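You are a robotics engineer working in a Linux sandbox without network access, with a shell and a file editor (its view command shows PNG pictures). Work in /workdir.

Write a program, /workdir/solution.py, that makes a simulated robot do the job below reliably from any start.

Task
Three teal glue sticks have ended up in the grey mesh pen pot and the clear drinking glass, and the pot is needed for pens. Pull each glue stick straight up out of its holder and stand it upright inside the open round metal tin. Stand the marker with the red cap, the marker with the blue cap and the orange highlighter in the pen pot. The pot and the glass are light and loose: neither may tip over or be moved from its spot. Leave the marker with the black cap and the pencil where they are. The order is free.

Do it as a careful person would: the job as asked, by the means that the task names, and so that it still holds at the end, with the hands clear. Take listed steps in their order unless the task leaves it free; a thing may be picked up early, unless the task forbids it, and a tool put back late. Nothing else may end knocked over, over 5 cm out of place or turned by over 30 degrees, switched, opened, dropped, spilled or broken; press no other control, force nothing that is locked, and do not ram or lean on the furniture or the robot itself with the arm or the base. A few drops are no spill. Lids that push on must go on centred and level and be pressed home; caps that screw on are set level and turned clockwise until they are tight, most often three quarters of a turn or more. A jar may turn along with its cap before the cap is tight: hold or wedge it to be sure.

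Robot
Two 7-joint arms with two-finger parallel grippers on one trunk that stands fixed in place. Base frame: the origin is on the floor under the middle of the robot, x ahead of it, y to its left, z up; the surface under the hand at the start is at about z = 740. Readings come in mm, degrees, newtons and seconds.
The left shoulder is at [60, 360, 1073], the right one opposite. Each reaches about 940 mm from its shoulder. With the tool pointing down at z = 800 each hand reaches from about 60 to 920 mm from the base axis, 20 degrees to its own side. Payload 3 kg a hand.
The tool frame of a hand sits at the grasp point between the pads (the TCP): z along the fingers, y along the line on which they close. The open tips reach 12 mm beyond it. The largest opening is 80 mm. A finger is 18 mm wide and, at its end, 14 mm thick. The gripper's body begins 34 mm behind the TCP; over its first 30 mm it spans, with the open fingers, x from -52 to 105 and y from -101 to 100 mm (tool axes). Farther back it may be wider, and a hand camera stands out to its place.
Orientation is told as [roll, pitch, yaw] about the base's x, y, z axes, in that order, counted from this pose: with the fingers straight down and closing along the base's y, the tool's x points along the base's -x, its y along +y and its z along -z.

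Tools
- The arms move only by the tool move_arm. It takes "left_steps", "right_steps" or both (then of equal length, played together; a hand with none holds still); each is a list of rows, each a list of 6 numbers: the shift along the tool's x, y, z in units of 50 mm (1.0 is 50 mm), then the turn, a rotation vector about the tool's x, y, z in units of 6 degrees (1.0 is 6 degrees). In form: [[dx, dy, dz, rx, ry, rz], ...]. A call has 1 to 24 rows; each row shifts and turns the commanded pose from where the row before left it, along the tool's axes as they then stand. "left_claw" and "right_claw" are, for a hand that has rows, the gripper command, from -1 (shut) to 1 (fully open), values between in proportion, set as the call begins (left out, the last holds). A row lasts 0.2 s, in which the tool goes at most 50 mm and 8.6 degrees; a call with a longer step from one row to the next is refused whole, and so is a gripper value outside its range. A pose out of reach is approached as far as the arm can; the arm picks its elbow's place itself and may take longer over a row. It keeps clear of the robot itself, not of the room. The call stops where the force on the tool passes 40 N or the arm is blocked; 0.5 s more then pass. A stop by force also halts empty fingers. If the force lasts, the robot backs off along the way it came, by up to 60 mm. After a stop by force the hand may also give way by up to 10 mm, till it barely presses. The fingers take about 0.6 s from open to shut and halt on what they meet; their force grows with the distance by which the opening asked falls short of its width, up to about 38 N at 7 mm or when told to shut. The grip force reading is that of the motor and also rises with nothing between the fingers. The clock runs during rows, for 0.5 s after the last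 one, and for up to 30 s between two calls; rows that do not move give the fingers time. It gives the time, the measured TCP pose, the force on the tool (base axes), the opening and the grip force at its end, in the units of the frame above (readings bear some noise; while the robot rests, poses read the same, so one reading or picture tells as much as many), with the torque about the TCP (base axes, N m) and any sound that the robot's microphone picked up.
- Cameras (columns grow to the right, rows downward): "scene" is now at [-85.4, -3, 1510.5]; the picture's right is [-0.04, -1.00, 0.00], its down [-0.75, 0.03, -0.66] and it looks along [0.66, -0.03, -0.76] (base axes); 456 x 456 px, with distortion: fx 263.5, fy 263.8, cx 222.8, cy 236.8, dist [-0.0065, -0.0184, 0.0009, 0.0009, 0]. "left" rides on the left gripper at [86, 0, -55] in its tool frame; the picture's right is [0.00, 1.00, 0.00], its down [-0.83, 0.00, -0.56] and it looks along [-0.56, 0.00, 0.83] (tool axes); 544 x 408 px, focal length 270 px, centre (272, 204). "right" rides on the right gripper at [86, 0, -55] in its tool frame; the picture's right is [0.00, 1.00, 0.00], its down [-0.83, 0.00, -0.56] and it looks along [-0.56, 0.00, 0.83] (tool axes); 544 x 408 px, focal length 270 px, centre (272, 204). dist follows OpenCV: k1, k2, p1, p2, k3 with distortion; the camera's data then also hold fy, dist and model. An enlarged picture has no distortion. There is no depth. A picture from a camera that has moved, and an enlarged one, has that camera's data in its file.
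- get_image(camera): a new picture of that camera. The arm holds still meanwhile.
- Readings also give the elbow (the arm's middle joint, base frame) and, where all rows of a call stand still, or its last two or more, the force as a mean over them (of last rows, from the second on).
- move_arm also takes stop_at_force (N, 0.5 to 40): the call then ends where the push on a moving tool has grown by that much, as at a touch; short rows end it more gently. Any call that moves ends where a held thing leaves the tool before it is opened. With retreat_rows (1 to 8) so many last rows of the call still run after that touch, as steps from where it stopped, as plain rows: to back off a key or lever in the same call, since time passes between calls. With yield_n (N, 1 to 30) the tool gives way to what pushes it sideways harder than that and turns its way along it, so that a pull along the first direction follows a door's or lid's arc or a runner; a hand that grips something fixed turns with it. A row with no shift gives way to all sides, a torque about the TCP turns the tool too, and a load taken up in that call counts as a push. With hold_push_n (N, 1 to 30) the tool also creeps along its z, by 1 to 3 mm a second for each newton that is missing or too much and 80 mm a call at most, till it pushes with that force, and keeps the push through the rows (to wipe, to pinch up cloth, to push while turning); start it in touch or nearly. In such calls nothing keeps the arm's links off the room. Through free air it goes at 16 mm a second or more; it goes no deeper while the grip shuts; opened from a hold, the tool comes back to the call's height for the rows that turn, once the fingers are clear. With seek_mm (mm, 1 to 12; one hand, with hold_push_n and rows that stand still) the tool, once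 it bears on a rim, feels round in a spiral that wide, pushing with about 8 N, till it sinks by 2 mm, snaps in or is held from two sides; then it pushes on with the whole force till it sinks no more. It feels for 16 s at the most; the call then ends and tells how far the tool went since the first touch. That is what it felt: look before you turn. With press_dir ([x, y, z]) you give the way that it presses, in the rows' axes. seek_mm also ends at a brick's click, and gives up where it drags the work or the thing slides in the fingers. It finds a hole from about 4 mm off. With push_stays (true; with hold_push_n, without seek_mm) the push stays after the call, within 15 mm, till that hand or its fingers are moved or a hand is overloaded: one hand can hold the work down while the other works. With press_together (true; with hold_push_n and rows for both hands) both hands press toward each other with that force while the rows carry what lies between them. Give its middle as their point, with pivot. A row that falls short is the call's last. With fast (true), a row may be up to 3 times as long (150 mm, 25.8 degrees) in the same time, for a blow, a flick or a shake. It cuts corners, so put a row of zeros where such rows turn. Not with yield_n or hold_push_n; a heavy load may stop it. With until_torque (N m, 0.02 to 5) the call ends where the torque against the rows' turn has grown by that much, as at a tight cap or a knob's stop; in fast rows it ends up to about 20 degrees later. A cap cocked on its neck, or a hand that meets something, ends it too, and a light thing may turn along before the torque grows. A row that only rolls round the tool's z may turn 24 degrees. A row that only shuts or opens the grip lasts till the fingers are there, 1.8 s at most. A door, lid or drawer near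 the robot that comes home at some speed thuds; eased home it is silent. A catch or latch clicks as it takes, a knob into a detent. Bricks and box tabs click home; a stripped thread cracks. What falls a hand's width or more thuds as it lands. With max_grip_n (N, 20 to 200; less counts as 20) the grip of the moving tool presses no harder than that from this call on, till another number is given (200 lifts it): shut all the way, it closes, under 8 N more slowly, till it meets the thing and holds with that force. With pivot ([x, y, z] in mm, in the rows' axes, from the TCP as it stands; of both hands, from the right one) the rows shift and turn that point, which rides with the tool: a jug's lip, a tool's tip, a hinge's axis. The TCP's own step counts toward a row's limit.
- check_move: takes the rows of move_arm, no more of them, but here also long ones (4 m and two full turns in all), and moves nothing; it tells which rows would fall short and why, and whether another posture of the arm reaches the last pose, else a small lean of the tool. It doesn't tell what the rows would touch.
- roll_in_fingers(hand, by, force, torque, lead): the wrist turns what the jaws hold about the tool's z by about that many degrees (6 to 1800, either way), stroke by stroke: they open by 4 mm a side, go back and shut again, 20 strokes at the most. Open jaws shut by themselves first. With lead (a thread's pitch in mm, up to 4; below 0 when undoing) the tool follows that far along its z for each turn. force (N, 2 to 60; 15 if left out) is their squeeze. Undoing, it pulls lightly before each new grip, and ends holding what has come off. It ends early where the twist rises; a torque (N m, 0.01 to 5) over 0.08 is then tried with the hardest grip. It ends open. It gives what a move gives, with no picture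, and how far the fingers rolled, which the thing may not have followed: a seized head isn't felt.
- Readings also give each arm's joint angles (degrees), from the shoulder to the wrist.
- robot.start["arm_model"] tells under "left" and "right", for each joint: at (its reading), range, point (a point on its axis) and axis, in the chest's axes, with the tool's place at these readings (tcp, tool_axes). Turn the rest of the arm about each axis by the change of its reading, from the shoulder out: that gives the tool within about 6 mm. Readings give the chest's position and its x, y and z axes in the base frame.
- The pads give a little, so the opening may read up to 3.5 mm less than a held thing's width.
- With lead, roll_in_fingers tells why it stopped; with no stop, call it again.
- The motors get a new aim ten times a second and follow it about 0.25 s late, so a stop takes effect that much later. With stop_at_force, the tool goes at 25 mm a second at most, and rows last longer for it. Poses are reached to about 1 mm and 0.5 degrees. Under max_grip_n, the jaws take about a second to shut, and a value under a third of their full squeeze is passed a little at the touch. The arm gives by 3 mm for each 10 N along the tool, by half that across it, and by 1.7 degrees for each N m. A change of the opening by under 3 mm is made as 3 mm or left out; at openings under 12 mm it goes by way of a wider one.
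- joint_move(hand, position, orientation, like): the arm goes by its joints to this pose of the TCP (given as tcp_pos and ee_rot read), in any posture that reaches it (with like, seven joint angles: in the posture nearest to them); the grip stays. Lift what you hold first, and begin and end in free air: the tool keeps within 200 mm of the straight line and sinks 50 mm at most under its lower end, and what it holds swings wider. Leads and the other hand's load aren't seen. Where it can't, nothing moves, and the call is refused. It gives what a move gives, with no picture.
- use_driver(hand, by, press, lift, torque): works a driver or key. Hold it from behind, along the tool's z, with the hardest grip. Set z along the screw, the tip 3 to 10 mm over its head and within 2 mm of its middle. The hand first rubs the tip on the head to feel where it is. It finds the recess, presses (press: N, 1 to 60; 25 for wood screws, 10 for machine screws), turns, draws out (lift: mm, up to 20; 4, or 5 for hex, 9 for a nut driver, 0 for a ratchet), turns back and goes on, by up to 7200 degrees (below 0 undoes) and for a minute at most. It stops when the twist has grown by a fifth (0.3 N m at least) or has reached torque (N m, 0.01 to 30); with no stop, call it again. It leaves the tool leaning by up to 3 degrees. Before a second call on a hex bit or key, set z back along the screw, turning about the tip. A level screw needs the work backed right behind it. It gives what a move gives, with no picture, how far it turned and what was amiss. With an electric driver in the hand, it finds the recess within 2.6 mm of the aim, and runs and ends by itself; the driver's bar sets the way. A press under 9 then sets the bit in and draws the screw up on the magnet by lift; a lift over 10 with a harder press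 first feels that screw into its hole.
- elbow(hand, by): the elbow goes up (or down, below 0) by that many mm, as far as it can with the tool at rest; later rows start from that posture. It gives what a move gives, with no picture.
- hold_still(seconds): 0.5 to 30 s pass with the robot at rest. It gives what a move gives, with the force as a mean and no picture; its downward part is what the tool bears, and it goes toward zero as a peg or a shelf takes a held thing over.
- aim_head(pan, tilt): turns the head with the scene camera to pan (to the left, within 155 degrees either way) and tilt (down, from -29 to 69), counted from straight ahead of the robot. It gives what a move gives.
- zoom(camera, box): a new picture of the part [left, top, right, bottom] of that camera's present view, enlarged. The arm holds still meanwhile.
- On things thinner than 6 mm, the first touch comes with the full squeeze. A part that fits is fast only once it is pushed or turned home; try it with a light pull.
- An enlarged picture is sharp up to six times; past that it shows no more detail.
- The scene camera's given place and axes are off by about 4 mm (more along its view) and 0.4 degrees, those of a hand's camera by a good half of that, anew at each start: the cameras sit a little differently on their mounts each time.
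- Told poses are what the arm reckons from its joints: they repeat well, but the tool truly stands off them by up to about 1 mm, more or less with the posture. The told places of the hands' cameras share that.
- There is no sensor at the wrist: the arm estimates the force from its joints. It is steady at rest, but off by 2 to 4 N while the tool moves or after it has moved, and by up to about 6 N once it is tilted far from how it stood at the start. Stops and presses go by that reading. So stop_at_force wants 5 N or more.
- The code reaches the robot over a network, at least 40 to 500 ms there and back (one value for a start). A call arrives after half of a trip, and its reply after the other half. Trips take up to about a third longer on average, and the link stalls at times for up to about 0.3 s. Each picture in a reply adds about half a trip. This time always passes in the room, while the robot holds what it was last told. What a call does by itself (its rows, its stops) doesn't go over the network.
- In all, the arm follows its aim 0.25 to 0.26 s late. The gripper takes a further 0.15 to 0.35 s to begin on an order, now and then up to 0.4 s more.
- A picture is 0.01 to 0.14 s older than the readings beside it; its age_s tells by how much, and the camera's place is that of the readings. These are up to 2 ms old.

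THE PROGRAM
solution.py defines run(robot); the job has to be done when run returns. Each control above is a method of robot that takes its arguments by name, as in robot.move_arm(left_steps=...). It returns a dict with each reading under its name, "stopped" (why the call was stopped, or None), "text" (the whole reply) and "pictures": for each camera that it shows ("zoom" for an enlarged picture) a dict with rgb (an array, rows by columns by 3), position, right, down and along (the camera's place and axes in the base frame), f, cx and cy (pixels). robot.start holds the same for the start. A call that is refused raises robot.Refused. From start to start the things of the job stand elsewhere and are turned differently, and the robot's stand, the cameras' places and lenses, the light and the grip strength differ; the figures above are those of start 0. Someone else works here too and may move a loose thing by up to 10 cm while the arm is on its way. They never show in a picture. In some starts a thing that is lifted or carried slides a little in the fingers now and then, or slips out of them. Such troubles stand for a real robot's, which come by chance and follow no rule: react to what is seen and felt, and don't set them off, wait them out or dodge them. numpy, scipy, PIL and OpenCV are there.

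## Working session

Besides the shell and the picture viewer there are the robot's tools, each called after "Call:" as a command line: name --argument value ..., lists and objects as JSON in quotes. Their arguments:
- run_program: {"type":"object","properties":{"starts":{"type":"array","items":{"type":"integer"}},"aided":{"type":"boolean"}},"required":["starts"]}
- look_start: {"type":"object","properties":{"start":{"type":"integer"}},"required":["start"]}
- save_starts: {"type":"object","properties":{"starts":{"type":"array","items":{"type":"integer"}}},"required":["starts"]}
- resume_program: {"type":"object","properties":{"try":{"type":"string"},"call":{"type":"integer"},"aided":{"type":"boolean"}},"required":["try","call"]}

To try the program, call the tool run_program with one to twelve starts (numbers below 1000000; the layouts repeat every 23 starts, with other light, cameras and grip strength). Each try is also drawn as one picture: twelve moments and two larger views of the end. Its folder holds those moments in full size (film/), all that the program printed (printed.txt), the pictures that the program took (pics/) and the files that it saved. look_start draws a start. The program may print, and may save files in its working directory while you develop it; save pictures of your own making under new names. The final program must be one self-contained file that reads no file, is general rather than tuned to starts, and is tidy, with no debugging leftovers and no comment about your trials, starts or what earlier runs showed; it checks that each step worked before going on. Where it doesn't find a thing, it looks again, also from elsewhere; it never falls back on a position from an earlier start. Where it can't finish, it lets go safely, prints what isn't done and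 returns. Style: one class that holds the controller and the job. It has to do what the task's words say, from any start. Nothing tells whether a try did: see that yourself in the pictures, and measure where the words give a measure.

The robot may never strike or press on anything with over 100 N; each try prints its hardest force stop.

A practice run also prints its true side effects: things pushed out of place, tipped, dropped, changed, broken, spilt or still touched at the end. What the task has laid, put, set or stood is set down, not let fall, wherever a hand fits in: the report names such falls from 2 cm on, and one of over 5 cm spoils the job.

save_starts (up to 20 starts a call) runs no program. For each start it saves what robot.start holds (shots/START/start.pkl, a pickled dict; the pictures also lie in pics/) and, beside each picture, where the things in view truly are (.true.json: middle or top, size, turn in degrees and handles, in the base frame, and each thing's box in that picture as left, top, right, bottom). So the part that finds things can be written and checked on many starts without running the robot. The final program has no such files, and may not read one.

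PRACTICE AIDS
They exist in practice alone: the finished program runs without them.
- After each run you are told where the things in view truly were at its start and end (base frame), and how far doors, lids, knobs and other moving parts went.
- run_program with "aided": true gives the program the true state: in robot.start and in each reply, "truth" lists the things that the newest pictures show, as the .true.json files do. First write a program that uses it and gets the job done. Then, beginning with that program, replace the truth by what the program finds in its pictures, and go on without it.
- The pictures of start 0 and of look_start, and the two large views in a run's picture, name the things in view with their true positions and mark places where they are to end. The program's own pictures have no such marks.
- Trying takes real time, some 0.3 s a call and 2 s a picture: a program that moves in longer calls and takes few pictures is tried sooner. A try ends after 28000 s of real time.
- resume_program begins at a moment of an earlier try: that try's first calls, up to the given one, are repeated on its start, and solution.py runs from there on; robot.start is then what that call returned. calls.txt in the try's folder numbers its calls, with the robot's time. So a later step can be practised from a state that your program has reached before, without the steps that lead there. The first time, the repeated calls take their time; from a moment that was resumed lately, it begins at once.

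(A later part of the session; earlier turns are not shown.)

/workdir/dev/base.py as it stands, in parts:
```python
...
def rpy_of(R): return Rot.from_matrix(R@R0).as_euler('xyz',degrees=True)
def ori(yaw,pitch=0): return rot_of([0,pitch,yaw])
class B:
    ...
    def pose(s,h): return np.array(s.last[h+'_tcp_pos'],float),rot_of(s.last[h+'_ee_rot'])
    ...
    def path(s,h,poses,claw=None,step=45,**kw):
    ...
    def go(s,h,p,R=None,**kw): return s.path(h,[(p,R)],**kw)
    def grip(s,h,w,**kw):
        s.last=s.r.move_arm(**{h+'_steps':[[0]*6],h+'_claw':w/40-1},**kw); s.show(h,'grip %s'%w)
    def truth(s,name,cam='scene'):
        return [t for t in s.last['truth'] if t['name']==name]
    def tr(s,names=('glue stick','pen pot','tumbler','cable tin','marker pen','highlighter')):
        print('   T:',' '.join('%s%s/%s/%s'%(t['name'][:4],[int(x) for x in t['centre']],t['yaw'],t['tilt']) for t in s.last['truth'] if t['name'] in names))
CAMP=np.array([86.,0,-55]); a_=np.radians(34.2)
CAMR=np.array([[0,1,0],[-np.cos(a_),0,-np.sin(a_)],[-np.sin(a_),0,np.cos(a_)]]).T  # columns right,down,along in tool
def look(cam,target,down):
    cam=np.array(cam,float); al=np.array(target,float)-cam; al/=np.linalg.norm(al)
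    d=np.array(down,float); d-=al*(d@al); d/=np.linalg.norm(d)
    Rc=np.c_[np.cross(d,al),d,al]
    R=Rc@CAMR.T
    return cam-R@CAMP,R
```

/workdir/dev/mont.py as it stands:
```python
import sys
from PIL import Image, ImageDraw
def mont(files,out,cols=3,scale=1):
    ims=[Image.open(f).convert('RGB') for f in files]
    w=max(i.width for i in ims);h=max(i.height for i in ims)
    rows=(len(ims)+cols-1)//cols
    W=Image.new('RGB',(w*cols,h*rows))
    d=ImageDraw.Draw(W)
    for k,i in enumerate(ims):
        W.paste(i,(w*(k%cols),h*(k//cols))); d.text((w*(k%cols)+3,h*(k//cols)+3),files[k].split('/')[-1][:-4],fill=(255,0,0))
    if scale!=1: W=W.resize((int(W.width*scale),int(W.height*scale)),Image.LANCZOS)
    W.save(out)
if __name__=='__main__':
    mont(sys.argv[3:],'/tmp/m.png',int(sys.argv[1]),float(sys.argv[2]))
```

View /tmp/m.png

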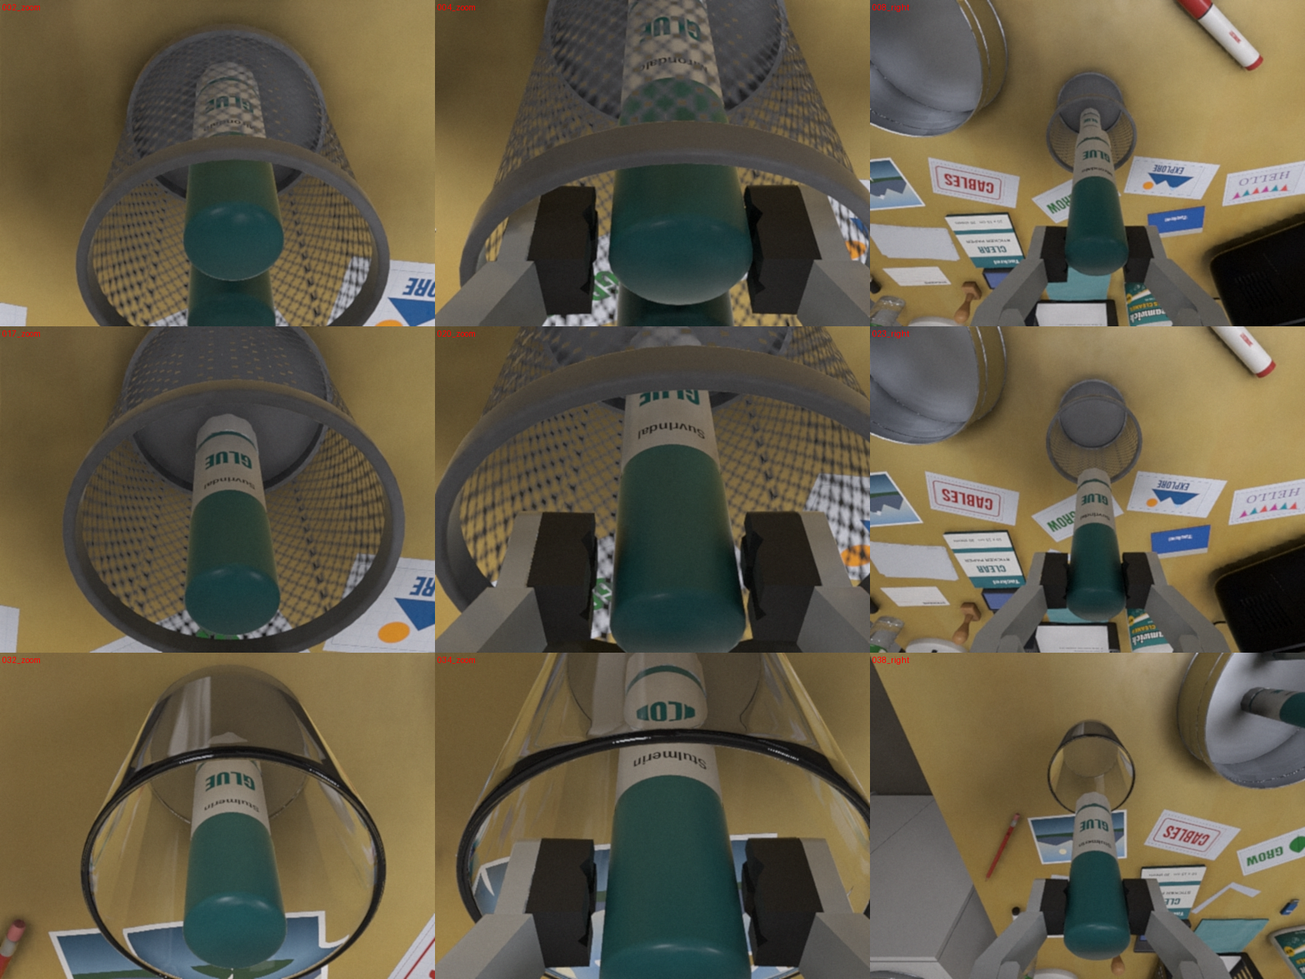

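```bash
cd /workdir; cat dev/base.py > solution.py; cat >> solution.py <<'E'
def sweep(p0,y0,t0,p1,y1,t1):
    n=int(max(1,np.ceil((abs(y1-y0)+abs(t1-t0))/8),np.ceil(np.linalg.norm(np.subtract(p1,p0))/45)))
    return [(np.array(p0)+(np.array(p1)-p0)*k/n,ori(y0+(y1-y0)*k/n,t0+(t1-t0)*k/n)) for k in range(1,n+1)]
def run(robot):
    b=B(robot); h='left'
    pot=np.array([740,-50.])
    p,R=look([700,-230,960],[740,-50,860],[0,0,1]); print(p,rpy_of(R))
    b.go('right',[600,-300,1000],ori(0))
    b.go('right',p,R)
    N=('pen pot','marker pen','highlighter')
    TH=35; yaw=0; pit=0
    for c,hy,L,rad,slot,py in [((652,79),56,135,9,(12,19),-70),((710,292),-173,135,9,(12,-19),-70),((599,368),-99,122,8.5,(-22,0),-70)]:
        e=np.array([np.cos(np.radians(hy)),np.sin(np.radians(hy)),0])
        c=np.array([*c,740+rad])
        g=c+e*(L/2-13); g[2]=757
        up=g+[0,0,220]
        b.path(h,sweep(b.aim[h][0],yaw,pit,up,hy,TH),claw=0)
        R=ori(hy,TH)
        b.go(h,g+[0,0,60]); robot.get_image(camera=h)
        b.go(h,g,step=10,stop_at_force=6); b.tr(N)
        b.grip(h,0); b.tr(N)
        foot=R.T@(c-e*L/2-b.pose(h)[0]); print('foot',foot)
        b.go(h,up); b.tr(N)
        f=np.array([np.cos(np.radians(py)),np.sin(np.radians(py)),0]); l=np.array([-f[1],f[0],0])
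        R2=ori(py,TH-90)
        tgt=np.array([*pot,744])+f*slot[0]+l*slot[1]-R2@foot
        b.path(h,sweep(up,hy,TH,tgt-f*100+[0,0,160],py,TH-90)); b.tr(N)
        b.go(h,tgt+[0,0,160]); robot.get_image(camera=h);robot.get_image(camera='right'); b.tr(N)
        b.go(h,tgt+[0,0,10],step=20); b.tr(N)
        b.go(h,tgt+[0,0,-4],step=3,stop_at_force=5); b.tr(N)
        robot.get_image(camera='right')
        b.grip(h,26); b.tr(N)
        b.path(h,[(b.aim[h][0]-R2[:,2]*40,None),(b.aim[h][0]-R2[:,2]*40+[0,0,100],None)],step=20); b.tr(N)
        yaw,pit=py,TH-90
    robot.get_image(camera='right')
E
```

```text
(no output)
```

Call:
resume_program --try "005_start0" --call 36 --aided true

```text
start 0: the program ran to its end; ended at 133 s after 51 calls; force stops 0; side effects: none; picture: runs/006_start0/film.png
truly, at the start (base frame, mm): glue stick middle [725.0, -50.0, 792.0], turned -90.0 degrees; tin top [670.0, -223.0, 744.0], turned -158.0 degrees; glue stick middle [755.0, -50.0, 792.0], turned -90.0 degrees; glue stick middle [730.0, -400.0, 800.0], turned -90.0 degrees; marker pen middle [652.0, 79.0, 749.0], turned -124.0 degrees; pen pot middle [740.0, -50.0, 789.0], turned -90.0 degrees; highlighter middle [599.0, 368.0, 748.0], turned 81.0 degrees; marker pen middle [710.0, 292.0, 749.0], turned 7.0 degrees; tumbler middle [730.0, -400.0, 786.0], turned -90.0 degrees; cable tin middle [670.0, -223.0, 775.0], turned -158.0 degrees
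truly, at the end (base frame, mm): glue stick middle [628.0, -222.0, 792.0], turned -98.0 degrees; glue stick middle [675.0, -223.0, 792.0], turned -90.0 degrees; glue stick middle [708.0, -223.0, 792.0], turned -90.0 degrees; marker pen middle [761.0, -55.0, 811.0], turned -74.0 degrees; pen pot middle [740.0, -50.0, 789.0], turned -90.0 degrees; highlighter middle [732.0, -29.0, 805.0], turned -75.0 degrees; marker pen middle [706.0, 296.0, 750.0], turned 7.0 degrees; tumbler middle [730.0, -400.0, 786.0], turned -90.0 degrees; cable tin middle [670.0, -223.0, 775.0], turned -158.0 degrees; backing of the cables sticker middle [872.0, -235.0, 740.0], turned -106.0 degrees; clear cables sticker middle [870.0, -244.0, 740.0], turned -106.0 degrees; clear explore sticker middle [861.0, 69.0, 740.0], turned -97.0 degrees; backing of the grow sticker middle [900.0, -73.0, 740.0], turned -59.0 degrees; clear grow sticker middle [905.0, -81.0, 740.0], turned -59.0 degrees; backing of the explore sticker middle [862.0, 78.0, 740.0], turned -97.0 degrees; short paper trimming middle [1005.0, -96.0, 741.0], its own corners [[1012.0, -59.0, 740.0], [984.0, -126.0, 740.0], [995.0, -131.0, 741.0], [1029.0, -68.0, 741.0]], 100% lying open
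1.3, 756.5] [0.2, 34.8, -99.0] w 40.0 0.0 F [-0.9, -1.5, 2.5] q [-5, 36, 16, 121, -68, 49, -33]  t 117.3 
   T: mark[761, -55, 811]/-74.0/90 pen [740, -50, 789]/-90.0/0 high[599, 368, 748]/81.0/0 mark[706, 296, 750]/7.0/36
grip 0 left [591.5, 321.3, 756.5] [0.1, 35.3, -99.0] w 14.9 38.4 F [-0.1, -1.4, 2.6] q [-4, 36, 16, 120, -68, 49, -33]  t 118.6 
   T: mark[761, -55, 811]/-74.0/90 pen [740, -50, 789]/-90.0/0 high[599, 368, 749]/81.0/1 mark[706, 296, 750]/7.0/36
foot [84.12416562  0.10217304 68.67057162]
go [591.5 320.6 977. ] left [591.5, 320.8, 975.6] [0.0, 35.2, -99.0] w 14.9 37.8 F [0.7, -1.6, 2.2] q [-8, 8, 22, 126, -45, 60, -57]  t 120.2 
   T: mark[761, -55, 811]/-74.0/90 pen [740, -50, 789]/-90.0/0 high[599, 367, 968]/81.0/1 mark[706, 296, 750]/7.0/36
go [ 695.4   72.1 1012.3] left [695.4, 72.4, 1012.3] [0.2, -55.0, -70.0] w 14.9 38.0 F [0.1, -0.4, 0.4] q [-29, 32, 56, 112, 53, 21, -101]  t 123.9 
   T: mark[761, -55, 811]/-74.0/90 pen [740, -50, 789]/-90.0/0 high[698, 65, 965]/-35.0/90 mark[706, 296, 750]/7.0/36
go [ 729.6  -21.8 1012.3] left [729.6, -21.3, 1011.9] [0.1, -54.9, -70.0] w 14.9 38.3 F [1.3, 3.1, 0.3] q [-10, 40, 46, 98, 43, 18, -89]  t 125.1 
   T: mark[761, -55, 811]/-74.0/90 pen [740, -50, 789]/-90.0/0 high[732, -29, 965]/-37.0/90 mark[706, 296, 750]/7.0/36
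go [729.6 -21.8 862.3] left [730.0, -21.2, 861.3] [0.2, -55.0, -70.0] w 14.9 38.4 F [2.0, -0.2, -0.8] q [-11, 60, 50, 94, 42, 8, -103]  t 127.8 
   T: mark[761, -55, 811]/-74.0/90 pen [740, -50, 789]/-90.0/0 high[733, -29, 814]/-41.0/90 mark[706, 296, 750]/7.0/36
go [729.6 -21.8 848.3] left [729.7, -21.5, 852.5] [0.1, -54.9, -70.0] w 14.9 37.5 F [0.6, -0.4, 0.6] q [-11, 61, 50, 94, 41, 8, -103] stopped in row 5 (left hand): the force on the tool changed by as much as was asked; the commanded pose now lies on the row's line, as far along as the tool got t 129.5 
   T: mark[761, -55, 811]/-74.0/90 pen [740, -50, 789]/-90.0/0 high[732, -29, 805]/-42.0/90 mark[706, 296, 750]/7.0/36
grip 26 left [729.7, -21.5, 852.5] [0.1, -54.9, -70.0] w 25.9 0.0 F [0.6, -0.5, 0.3] q [-11, 61, 50, 94, 41, 8, -103]  t 130.8 
   T: mark[761, -55, 811]/-73.0/90 pen [740, -50, 789]/-90.0/0 high[732, -29, 805]/-52.0/90 mark[706, 296, 750]/7.0/36
go [718.5   9.3 975.4] left [718.3, 9.2, 974.8] [0.0, -54.8, -69.9] w 25.9 0.1 F [2.0, 1.5, -0.4] q [-18, 43, 53, 103, 42, 14, -94]  t 133.0 
   T: mark[761, -55, 811]/-74.0/90 pen [740, -50, 789]/-90.0/0 high[732, -29, 805]/-75.0/90 mark[706, 296, 750]/7.0/36
```

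```bash
cd /workdir; head -44 runs/006_start0/printed.txt | sed -e 's/stopped in row.*//' | cut -c1-170; python3 dev/mont.py 4 0.75 $(ls runs/006_start0/pics/*.png | grep -v /000_ | tail -13)
```

```text
[ 722.05128078 -130.76923647  950.61935053] [-6.36110936e-15 -2.73278656e+01  7.74711923e+01]
go [ 600. -300. 1000.] right [600.4, -299.7, 1000.1] [0.0, 0.0, 0.0] w 40.2 0.2 F [-2.1, 0.1, 1.3] q [3, 4, 4, 125, 0, 51, 6]  t 48.6 
go [ 722.1 -130.8  950.6] right [722.4, -130.7, 950.8] [-0.1, -27.5, 77.6] w 40.2 0.0 F [-0.7, -0.9, 3.0] q [-5, 31, 24, 101, 20, 39, -78]  t 52.2 
go [682.5 124.2 977. ] left [682.0, 123.8, 977.7] [0.1, 35.0, 55.9] w 40.0 0.0 F [1.3, 1.8, 2.1] q [8, 34, 6, 86, 30, 77, 57]  t 55.2 
go [682.5 124.2 817. ] left [682.5, 123.1, 818.0] [-0.1, 35.1, 55.7] w 40.0 0.1 F [2.3, -0.3, 0.6] q [8, 48, 6, 86, 32, 64, 50]  t 56.7 
go [682.5 124.2 757. ] left [681.3, 123.4, 757.3] [0.0, 35.0, 55.8] w 40.0 0.0 F [2.5, 0.8, 2.4] q [8, 54, 6, 84, 32, 60, 48]  t 60.0 
   T: mark[652, 79, 749]/-124.0/0 pen [740, -50, 789]/-90.0/0 high[599, 368, 748]/81.0/0 mark[710, 292, 749]/7.0/0
grip 0 left [682.1, 123.4, 757.4] [0.0, 35.0, 55.8] w 15.9 37.7 F [1.8, 0.4, 1.6] q [9, 54, 6, 84, 32, 60, 48]  t 61.2 
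   T: mark[651, 79, 749]/-123.0/1 pen [740, -50, 789]/-90.0/0 high[599, 368, 748]/81.0/0 mark[710, 292, 749]/7.0/0
foot [94.41483494  0.12586602 76.36448569]
go [682.5 124.2 977. ] left [681.3, 123.6, 977.5] [0.1, 35.0, 55.8] w 15.9 38.3 F [0.5, 0.6, 0.2] q [8, 34, 6, 86, 30, 77, 58]  t 62.8 
   T: mark[651, 79, 969]/-123.0/1 pen [740, -50, 789]/-90.0/0 high[599, 368, 748]/81.0/0 mark[710, 292, 749]/7.0/0
go [ 724.8   47.  1025.1] left [723.7, 46.1, 1025.4] [-0.1, -55.0, -69.9] w 15.9 38.1 F [0.4, -0.6, 0.1] q [-34, 47, 66, 107, 14, 16, -73]  t 69.5 
   T: mark[727, 38, 972]/-152.0/90 pen [740, -50, 789]/-90.0/0 high[599, 368, 748]/81.0/0 mark[710, 292, 749]/7.0/0
go [ 759.   -46.9 1025.1] left [758.4, -47.0, 1025.2] [0.0, -54.9, -69.9] w 15.9 38.0 F [0.6, 2.2, 1.0] q [-14, 51, 55, 90, 11, 17, -65]  t 70.8 
   T: mark[762, -55, 971]/-158.0/90 pen [740, -50, 789]/-90.0/0 high[599, 368, 748]/81.0/0 mark[710, 292, 749]/7.0/0
go [759.  -46.9 875.1] left [758.4, -47.8, 874.2] [0.0, -55.0, -69.8] w 15.9 37.9 F [0.8, -0.2, 0.9] q [-11, 68, 53, 87, 7, 9, -74]  t 73.4 
   T: mark[762, -56, 820]/-152.0/90 pen [740, -50, 789]/-90.0/0 high[599, 368, 748]/81.0/0 mark[710, 292, 749]/7.0/0
go [759.  -46.9 861.1] left [758.5, -47.6, 865.5] [-0.1, -55.0, -69.8] w 15.9 37.9 F [0.3, -0.1, 1.2] q [-11, 69, 53, 86, 7, 9, -75] 
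   T: mark[762, -55, 812]/-156.0/90 pen [740, -50, 789]/-90.0/0 high[599, 368, 748]/81.0/0 mark[710, 292, 749]/7.0/0
grip 26 left [758.5, -47.6, 865.5] [-0.1, -55.0, -69.8] w 25.9 0.1 F [0.3, -0.1, 1.2] q [-11, 69, 53, 86, 7, 9, -75]  t 76.6 
   T: mark[760, -55, 812]/-31.0/91 pen [740, -50, 789]/-90.0/0 high[599, 368, 748]/81.0/0 mark[710, 292, 749]/7.0/0
go [747.3 -16.8 988.4] left [746.9, -15.9, 987.6] [-0.2, -54.9, -69.7] w 25.9 0.2 F [1.2, 0.0, 0.8] q [-20, 54, 58, 97, 9, 14, -68]  t 78.8 
   T: mark[761, -55, 811]/-74.0/90 pen [740, -50, 789]/-90.0/0 high[599, 368, 748]/81.0/0 mark[710, 292, 749]/7.0/0
go [655.9 285.4 977. ] left [655.9, 285.2, 976.8] [0.1, 35.1, -173.3] w 39.7 0.1 F [0.2, -1.1, 1.1] q [-35, 12, 37, 130, -67, 12, -110]  t 85.3 
go [655.9 285.4 817. ] left [656.9, 285.7, 817.4] [0.2, 35.1, -173.3] w 39.7 0.2 F [2.4, -0.9, 2.5] q [-26, 35, 29, 119, -115, 18, -69]  t 86.9 
go [655.9 285.4 757. ] left [657.0, 285.3, 756.9] [0.2, 35.0, -173.2] w 39.7 0.1 F [0.1, 0.3, 3.2] q [-26, 44, 29, 115, -125, 21, -62]  t 90.1 
   T: mark[761, -55, 811]/-74.0/90 pen [740, -50, 789]/-90.0/0 high[599, 368, 748]/81.0/0 mark[710, 292, 749]/7.0/0
grip 0 left [657.0, 285.3, 756.9] [0.2, 35.0, -173.2] w 15.9 38.0 F [0.1, 0.3, 3.1] q [-26, 44, 29, 115, -125, 21, -62]  t 91.4 
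   T: mark[761, -55, 811]/-74.0/90 pen [740, -50, 789]/-90.0/0 high[599, 368, 748]/81.0/0 mark[710, 291, 749]/7.0/2
foot [94.52181602 -0.19098402 75.82900736]
go [655.9 285.4 977. ] left [656.8, 286.0, 976.9] [0.2, 35.0, -173.2] w 0.0 28.9 F [-0.1, 0.9, 1.1] q [-34, 12, 36, 130, -67, 12, -110] 
   T: mark[761, -55, 811]/-74.0/90 pen [740, -50, 789]/-90.0/0 high[599, 368, 748]/81.0/0 mark[707, 296, 750]/7.0/35
go [ 689.5   33.7 1024.9] left [690.0, 33.4, 1024.5] [0.3, -54.9, -70.3] w 0.0 29.5 F [2.6, 2.2, 0.7] q [-34, 41, 67, 113, 27, 13, -82]  t 99.7 
   T: mark[761, -55, 811]/-74.0/90 pen [740, -50, 789]/-90.0/0 high[599, 368, 748]/81.0/0 mark[706, 296, 750]/7.0/36
go [ 723.7  -60.3 1024.9] left [723.5, -60.0, 1024.9] [0.1, -54.8, -70.3] w 0.0 29.7 F [0.3, 1.0, 0.9] q [-12, 45, 54, 96, 22, 14, -72]  t 100.9 
   T: mark[761, -55, 811]/-74.0/90 pen [740, -50, 789]/-90.0/0 high[599, 368, 748]/81.0/0 mark[706, 296, 750]/7.0/36
go [723.7 -60.3 874.9] left [723.7, -60.8, 874.6] [0.3, -55.0, -70.4] w 0.0 29.8 F [1.3, 1.0, -0.3] q [-11, 64, 53, 94, 18, 4, -82]  t 103.6 
   T: mark[761, -55, 811]/-74.0/90 pen [740, -50, 789]/-90.0/0 high[599, 368, 748]/81.0/0 mark[706, 296, 750]/7.0/36
go [723.7 -60.3 860.9] left [723.7, -60.4, 860.0] [0.3, -54.9, -70.3] w 0.0 29.5 F [2.2, 1.2, 0.3] q [-11, 66, 53, 93, 17, 4, -83]  t 105.2 
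   T: mark[761, -55, 811]/-74.0/90 pen [740, -50, 789]/-90.0/0 high[599, 368, 748]/81.0/0 mark[706, 296, 750]/7.0/36
grip 26 left [723.7, -60.3, 860.0] [0.3, -54.9, -70.3] w 25.9 0.1 F [2.2, 1.2, 0.3] q [-11, 66, 53, 93, 17, 4, -83]  t 106.7 
   T: mark[761, -55, 812]/-108.0/90 pen [740, -50, 789]/-90.0/0 high[599, 368, 748]/81.0/0 mark[706, 296, 750]/7.0/36
go [712.5 -29.5 983.9] left [712.5, -29.5, 982.5] [0.2, -54.9, -70.2] w 25.9 0.1 F [1.9, 0.7, -1.2] q [-19, 49, 58, 103, 23, 10, -78]  t 109.0 
```

View /tmp/m.png

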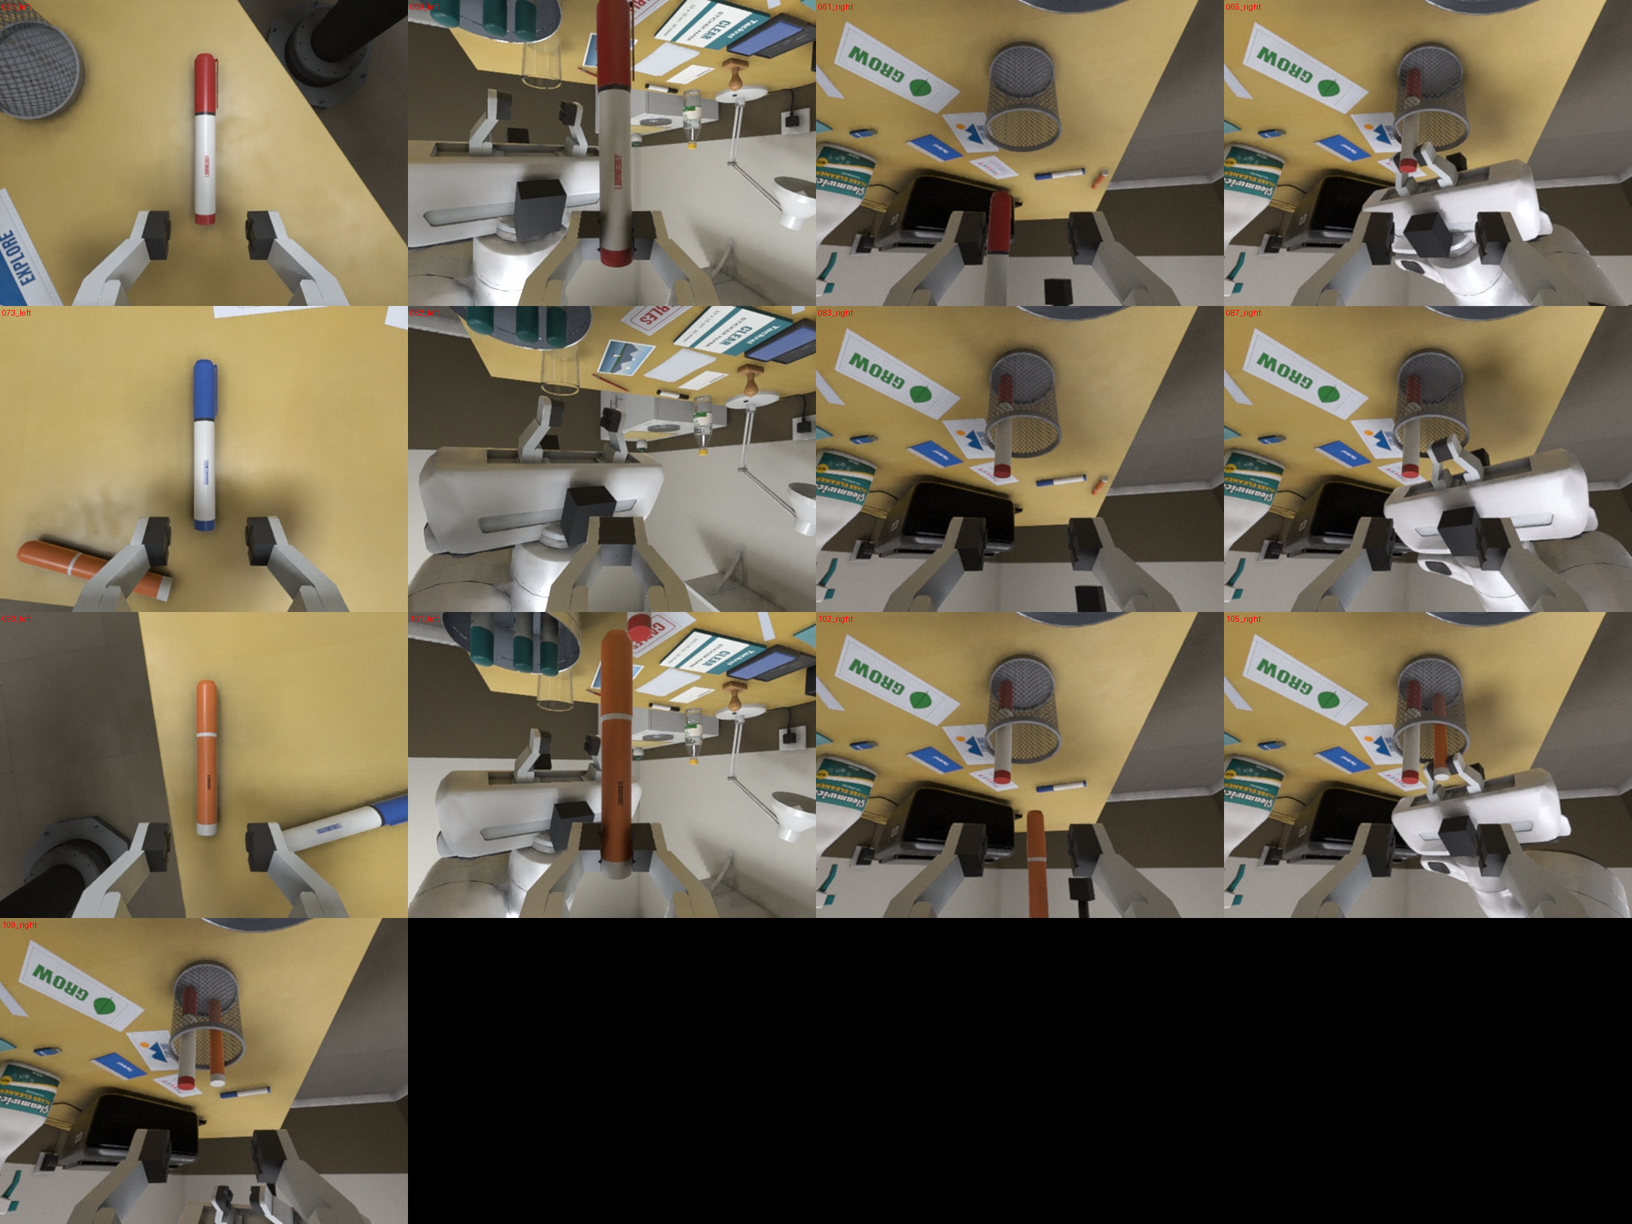

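```bash
cd /workdir; grep -n "w 0.0 28.9" runs/006_start0/printed.txt; sed -n 55,66p runs/006_start0/calls.txt
```

```text
32:go [655.9 285.4 977. ] left [656.8, 286.0, 976.9] [0.2, 35.0, -173.2] w 0.0 28.9 F [-0.1, 0.9, 1.1] q [-34, 12, 36, 130, -67, 12, -110] stopped in row 5 (left hand): the held thing left the tool; the commanded pose is now the measured one t 93.4 ['heard: thud']
55 84.4 s move_arm
56 85.3 s move_arm
57 86.9 s move_arm
58 87.0 s get_image
59 90.1 s move_arm
60 91.4 s move_arm
61 93.4 s move_arm
62 98.8 s move_arm
63 99.7 s move_arm
64 100.9 s move_arm
65 101.1 s get_image
66 101.3 s get_image
```

```bash
cd /workdir; cat dev/base.py > solution.py; cat >> solution.py <<'E'
def run(robot):
    b=B(robot); h='left'
    N=('marker pen',)
    robot.get_image(camera=h)
    p=b.aim[h][0]
    for dz in (10,30,60,100,150,220):
        b.go(h,p+[0,0,dz],step=20); b.tr(N)
        if b.last['stopped']: break
    robot.get_image(camera=h)
E
```

```text
(no output)
```

Call:
resume_program --try "006_start0" --call 60 --aided true

```text
start 0: the program ran to its end; ended at 99 s after 8 calls; force stops 0; side effects: marker is still touched; picture: runs/007_start0/film.png
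truly, at the start (base frame, mm): glue stick middle [725.0, -50.0, 792.0], turned -90.0 degrees; tin top [670.0, -223.0, 744.0], turned -158.0 degrees; glue stick middle [755.0, -50.0, 792.0], turned -90.0 degrees; glue stick middle [730.0, -400.0, 800.0], turned -90.0 degrees; marker pen middle [652.0, 79.0, 749.0], turned -124.0 degrees; pen pot middle [740.0, -50.0, 789.0], turned -90.0 degrees; highlighter middle [599.0, 368.0, 748.0], turned 81.0 degrees; marker pen middle [710.0, 292.0, 749.0], turned 7.0 degrees; tumbler middle [730.0, -400.0, 786.0], turned -90.0 degrees; cable tin middle [670.0, -223.0, 775.0], turned -158.0 degrees
truly, at the end (base frame, mm): glue stick middle [628.0, -222.0, 792.0], turned -98.0 degrees; glue stick middle [675.0, -223.0, 792.0], turned -90.0 degrees; glue stick middle [708.0, -223.0, 792.0], turned -90.0 degrees; marker pen middle [761.0, -55.0, 811.0], turned -74.0 degrees; pen pot middle [740.0, -50.0, 789.0], turned -90.0 degrees; highlighter middle [599.0, 368.0, 748.0], turned 81.0 degrees; marker pen middle [710.0, 290.0, 970.0], turned 7.0 degrees; tumbler middle [730.0, -400.0, 786.0], turned -90.0 degrees; cable tin middle [670.0, -223.0, 775.0], turned -158.0 degrees; backing of the cables sticker middle [872.0, -235.0, 740.0], turned -106.0 degrees; clear cables sticker middle [870.0, -244.0, 740.0], turned -106.0 degrees; backing of the grow sticker middle [900.0, -73.0, 740.0], turned -59.0 degrees; clear grow sticker middle [905.0, -81.0, 740.0], turned -59.0 degrees; clear explore sticker middle [861.0, 69.0, 740.0], turned -97.0 degrees; backing of the hello sticker middle [872.0, 240.0, 740.0], turned -77.0 degrees; clear hello sticker middle [874.0, 231.0, 740.0], turned -77.0 degrees
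go [657.1 285.3 766.8] left [657.0, 285.2, 766.4] [0.1, 35.0, -173.3] w 15.9 37.8 F [-0.5, 0.4, 1.9] q [-26, 43, 29, 116, -124, 21, -64]  t 92.5 
   T: mark[761, -55, 811]/-74.0/90 mark[710, 290, 759]/7.0/2
go [657.1 285.3 786.8] left [656.6, 286.0, 786.3] [0.2, 35.0, -173.2] w 15.9 37.5 F [0.1, 1.0, -0.3] q [-26, 40, 29, 117, -121, 20, -66]  t 93.3 
   T: mark[761, -55, 811]/-74.0/90 mark[710, 291, 779]/7.0/2
go [657.1 285.3 816.8] left [657.1, 285.7, 817.2] [0.2, 35.0, -173.2] w 15.9 38.6 F [1.6, -0.3, 1.3] q [-26, 35, 29, 119, -115, 18, -69]  t 94.4 
   T: mark[761, -55, 811]/-74.0/90 mark[710, 291, 809]/7.0/2
go [657.1 285.3 856.8] left [656.7, 285.3, 856.3] [0.2, 34.9, -173.2] w 15.9 37.6 F [0.3, -0.2, 1.3] q [-26, 29, 28, 122, -106, 15, -76]  t 95.5 
   T: mark[761, -55, 811]/-74.0/90 mark[710, 291, 849]/7.0/2
go [657.1 285.3 906.8] left [656.6, 285.8, 907.5] [0.2, 34.9, -173.2] w 15.9 37.9 F [1.4, -1.5, 2.5] q [-27, 22, 29, 126, -92, 12, -89]  t 96.7 
   T: mark[761, -55, 811]/-74.0/90 mark[710, 291, 900]/7.0/2
go [657.1 285.3 976.8] left [656.4, 284.6, 977.6] [0.2, 35.0, -173.2] w 15.9 38.2 F [1.6, -0.9, 1.1] q [-32, 12, 35, 130, -66, 11, -111]  t 98.3 
   T: mark[761, -55, 811]/-74.0/90 mark[710, 290, 970]/7.0/2
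```

```bash
cd /workdir; cat dev/base.py > solution.py; cat >> solution.py <<'E'
def run(robot):
    b=B(robot); h='right'
    b.show=lambda *a:None
    def pot(): return np.array(b.truth('pen pot')[0]['centre'][:2])
    b.go(h,[740,-50,900],claw=-0.25)
    robot.get_image(camera=h)
    for d,dirn,dist in ((6,(0,1),14),(12,(0,-1),14),(16,(0,1),14),(20,(0,-1),14),(24,(0,1),14),(28,(0,-1),10),(12,(-1,0),22),(18,(1,0),22)):
        c=pot(); z=838-d+12
        b.go(h,[*c,870]); b.go(h,[*c,z],step=10)
        b.go(h,[*(c+np.array(dirn)*dist),z],step=2)
        print(d,dirn,'tcp-pot',np.round(b.pose(h)[0][:2]-pot(),1),'z',b.pose(h)[0][2],'w',b.last[h+'_grip_width'],'pot moved',pot()-c,b.truth('pen pot')[0]['tilt'])
        b.go(h,[*pot(),z],step=5)
    b.go(h,[*pot(),900])
E
```

```text
(no output)
```

Call:
resume_program --try "005_start0" --call 36 --aided true

```text
start 0: the program ran to its end; ended at 94 s after 35 calls; force stops 0; side effects: none; picture: runs/008_start0/film.png
truly, at the start (base frame, mm): glue stick middle [725.0, -50.0, 792.0], turned -90.0 degrees; tin top [670.0, -223.0, 744.0], turned -158.0 degrees; glue stick middle [755.0, -50.0, 792.0], turned -90.0 degrees; glue stick middle [730.0, -400.0, 800.0], turned -90.0 degrees; marker pen middle [652.0, 79.0, 749.0], turned -124.0 degrees; pen pot middle [740.0, -50.0, 789.0], turned -90.0 degrees; highlighter middle [599.0, 368.0, 748.0], turned 81.0 degrees; marker pen middle [710.0, 292.0, 749.0], turned 7.0 degrees; tumbler middle [730.0, -400.0, 786.0], turned -90.0 degrees; cable tin middle [670.0, -223.0, 775.0], turned -158.0 degrees
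truly, at the end (base frame, mm): glue stick middle [628.0, -222.0, 792.0], turned -98.0 degrees; tin top [670.0, -223.0, 744.0], turned -158.0 degrees; glue stick middle [675.0, -223.0, 792.0], turned -90.0 degrees; glue stick middle [708.0, -223.0, 792.0], turned -90.0 degrees; marker pen middle [652.0, 79.0, 749.0], turned -124.0 degrees; pen pot middle [737.0, -55.0, 789.0], turned -88.0 degrees; highlighter middle [599.0, 368.0, 748.0], turned 81.0 degrees; marker pen middle [710.0, 292.0, 749.0], turned 7.0 degrees; tumbler middle [730.0, -400.0, 786.0], turned -90.0 degrees; cable tin middle [670.0, -223.0, 775.0], turned -158.0 degrees; backing of the grow sticker middle [900.0, -73.0, 740.0], turned -59.0 degrees; clear grow sticker middle [905.0, -81.0, 740.0], turned -59.0 degrees; clear explore sticker middle [861.0, 69.0, 740.0], turned -97.0 degrees; backing of the explore sticker middle [862.0, 78.0, 740.0], turned -97.0 degrees; backing of the cables sticker middle [872.0, -235.0, 740.0], turned -106.0 degrees; clear cables sticker middle [870.0, -244.0, 740.0], turned -106.0 degrees
6 (0, 1) tcp-pot [-0.2  5.7] z 844.7 w 30.2 pot moved [0. 8.] 0
12 (0, -1) tcp-pot [ 0.5 -5. ] z 838.4 w 30.2 pot moved [-1. -9.] 0
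16 (0, 1) tcp-pot [-0.3  6.3] z 834.6 w 30.2 pot moved [0. 8.] 0
20 (0, -1) tcp-pot [ 0.9 -4.6] z 830.4 w 30.0 pot moved [ -1. -10.] 3
24 (0, 1) tcp-pot [-0.3  0.3] z 826.5 w 30.0 pot moved [ 0. 13.] 0
28 (0, -1) tcp-pot [0.4 0. ] z 825.9 w 29.7 pot moved [  0. -10.] 0
12 (-1, 0) tcp-pot [-12.    0.5] z 838.8 w 30.2 pot moved [-10.  -1.] 0
18 (1, 0) tcp-pot [13.3  0.2] z 833.4 w 30.0 pot moved [ 9. -1.] 1
```

```bash
cd /workdir; cat >> dev/base.py <<'E'
def project(pic,P):
    d=np.asarray(P,float)-pic['position']; z=d@pic['along']
    return np.stack([pic['cx']+pic['f']*(d@pic['right'])/z,pic['cy']+pic['f']*(d@pic['down'])/z],-1)
class Rec(B):
    def __init__(s,robot):
        super().__init__(robot); s.data=[]; s.show=lambda *a:None
        for h in ('left','right'): s.data.append(dict(tag='start',hand=h,pic=robot.start['pictures'][h],pose=s.pose(h),w=robot.start[h+'_grip_width'],truth=robot.start['truth']))
    def snap(s,h,tag,pts=None):
        p,R=s.pose(h)
        if pts is None:
            r=s.r.get_image(camera=h); pic=r['pictures'][h]
        else:
            A=R@CAMR; cam=dict(position=p+R@CAMP,right=A[:,0],down=A[:,1],along=A[:,2],f=s.r.start['pictures'][h]['f'],cx=272,cy=204)
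            uv=project(cam,pts); lo=np.maximum(uv.min(0)-8,0); hi=np.minimum(uv.max(0)+8,[544,408])
            r=s.r.zoom(camera=h,box=[int(lo[0]),int(lo[1]),int(hi[0]),int(hi[1])]); pic=r['pictures']['zoom']
        s.data.append(dict(tag=tag,hand=h,pic=pic,pose=(p,R),w=s.last[h+'_grip_width'],truth=r['truth']))
        return r
    def save(s): pickle.dump(s.data,open('data.pkl','wb'))
def cyl(c,r,z0,z1):
    a=np.linspace(0,2*np.pi,12,endpoint=False)
    return np.array([[c[0]+r*np.cos(t),c[1]+r*np.sin(t),z] for t in a for z in (z0,z1)])
E
cat dev/base.py > solution.py; cat >> solution.py <<'E'
def run(robot):
    b=Rec(robot)
    b.go('left',[500,330,1080],ori(0)); b.snap('left','survey')
    b.go('right',[500,-110,1080],ori(0)); b.snap('right','survey')
    b.go('right',[500,-330,1080],ori(0)); r=b.snap('right','survey')
    T={t['name']:t for d in b.data for t in d['truth']}
    b.go('left',[500,110,1080],ori(0)); b.snap('left','survey')
    pens=[t for t in b.data[-1]['truth'] if t['name'] in('marker pen','highlighter')]
    pot,tin,gl=[np.array(T[n]['centre']) for n in('pen pot','cable tin','tumbler')]
    for t in pens[:3]:
        c=np.array(t['centre'])
        if c[1]<-100: continue
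        b.go('left',[c[0],c[1],930]); b.snap('left','pen',cyl(c,80,740,760))
    b.go('left',[pot[0]-20,pot[1],930]); b.snap('left','pot',cyl(pot,45,740,845))
    b.go('left',[500,380,1080])
    for name,c,r,z,d in (('pot',pot,45,900,55),('glass',gl,45,905,55),('tin',tin,85,950,70)):
        for dy in (-d,d,0):
            b.go('right',[c[0]-10,c[1]+dy,z if dy else z-20]); b.snap('right',name,cyl(c,r,740,845))
    b.save()
E
```

```text
(no output)
```

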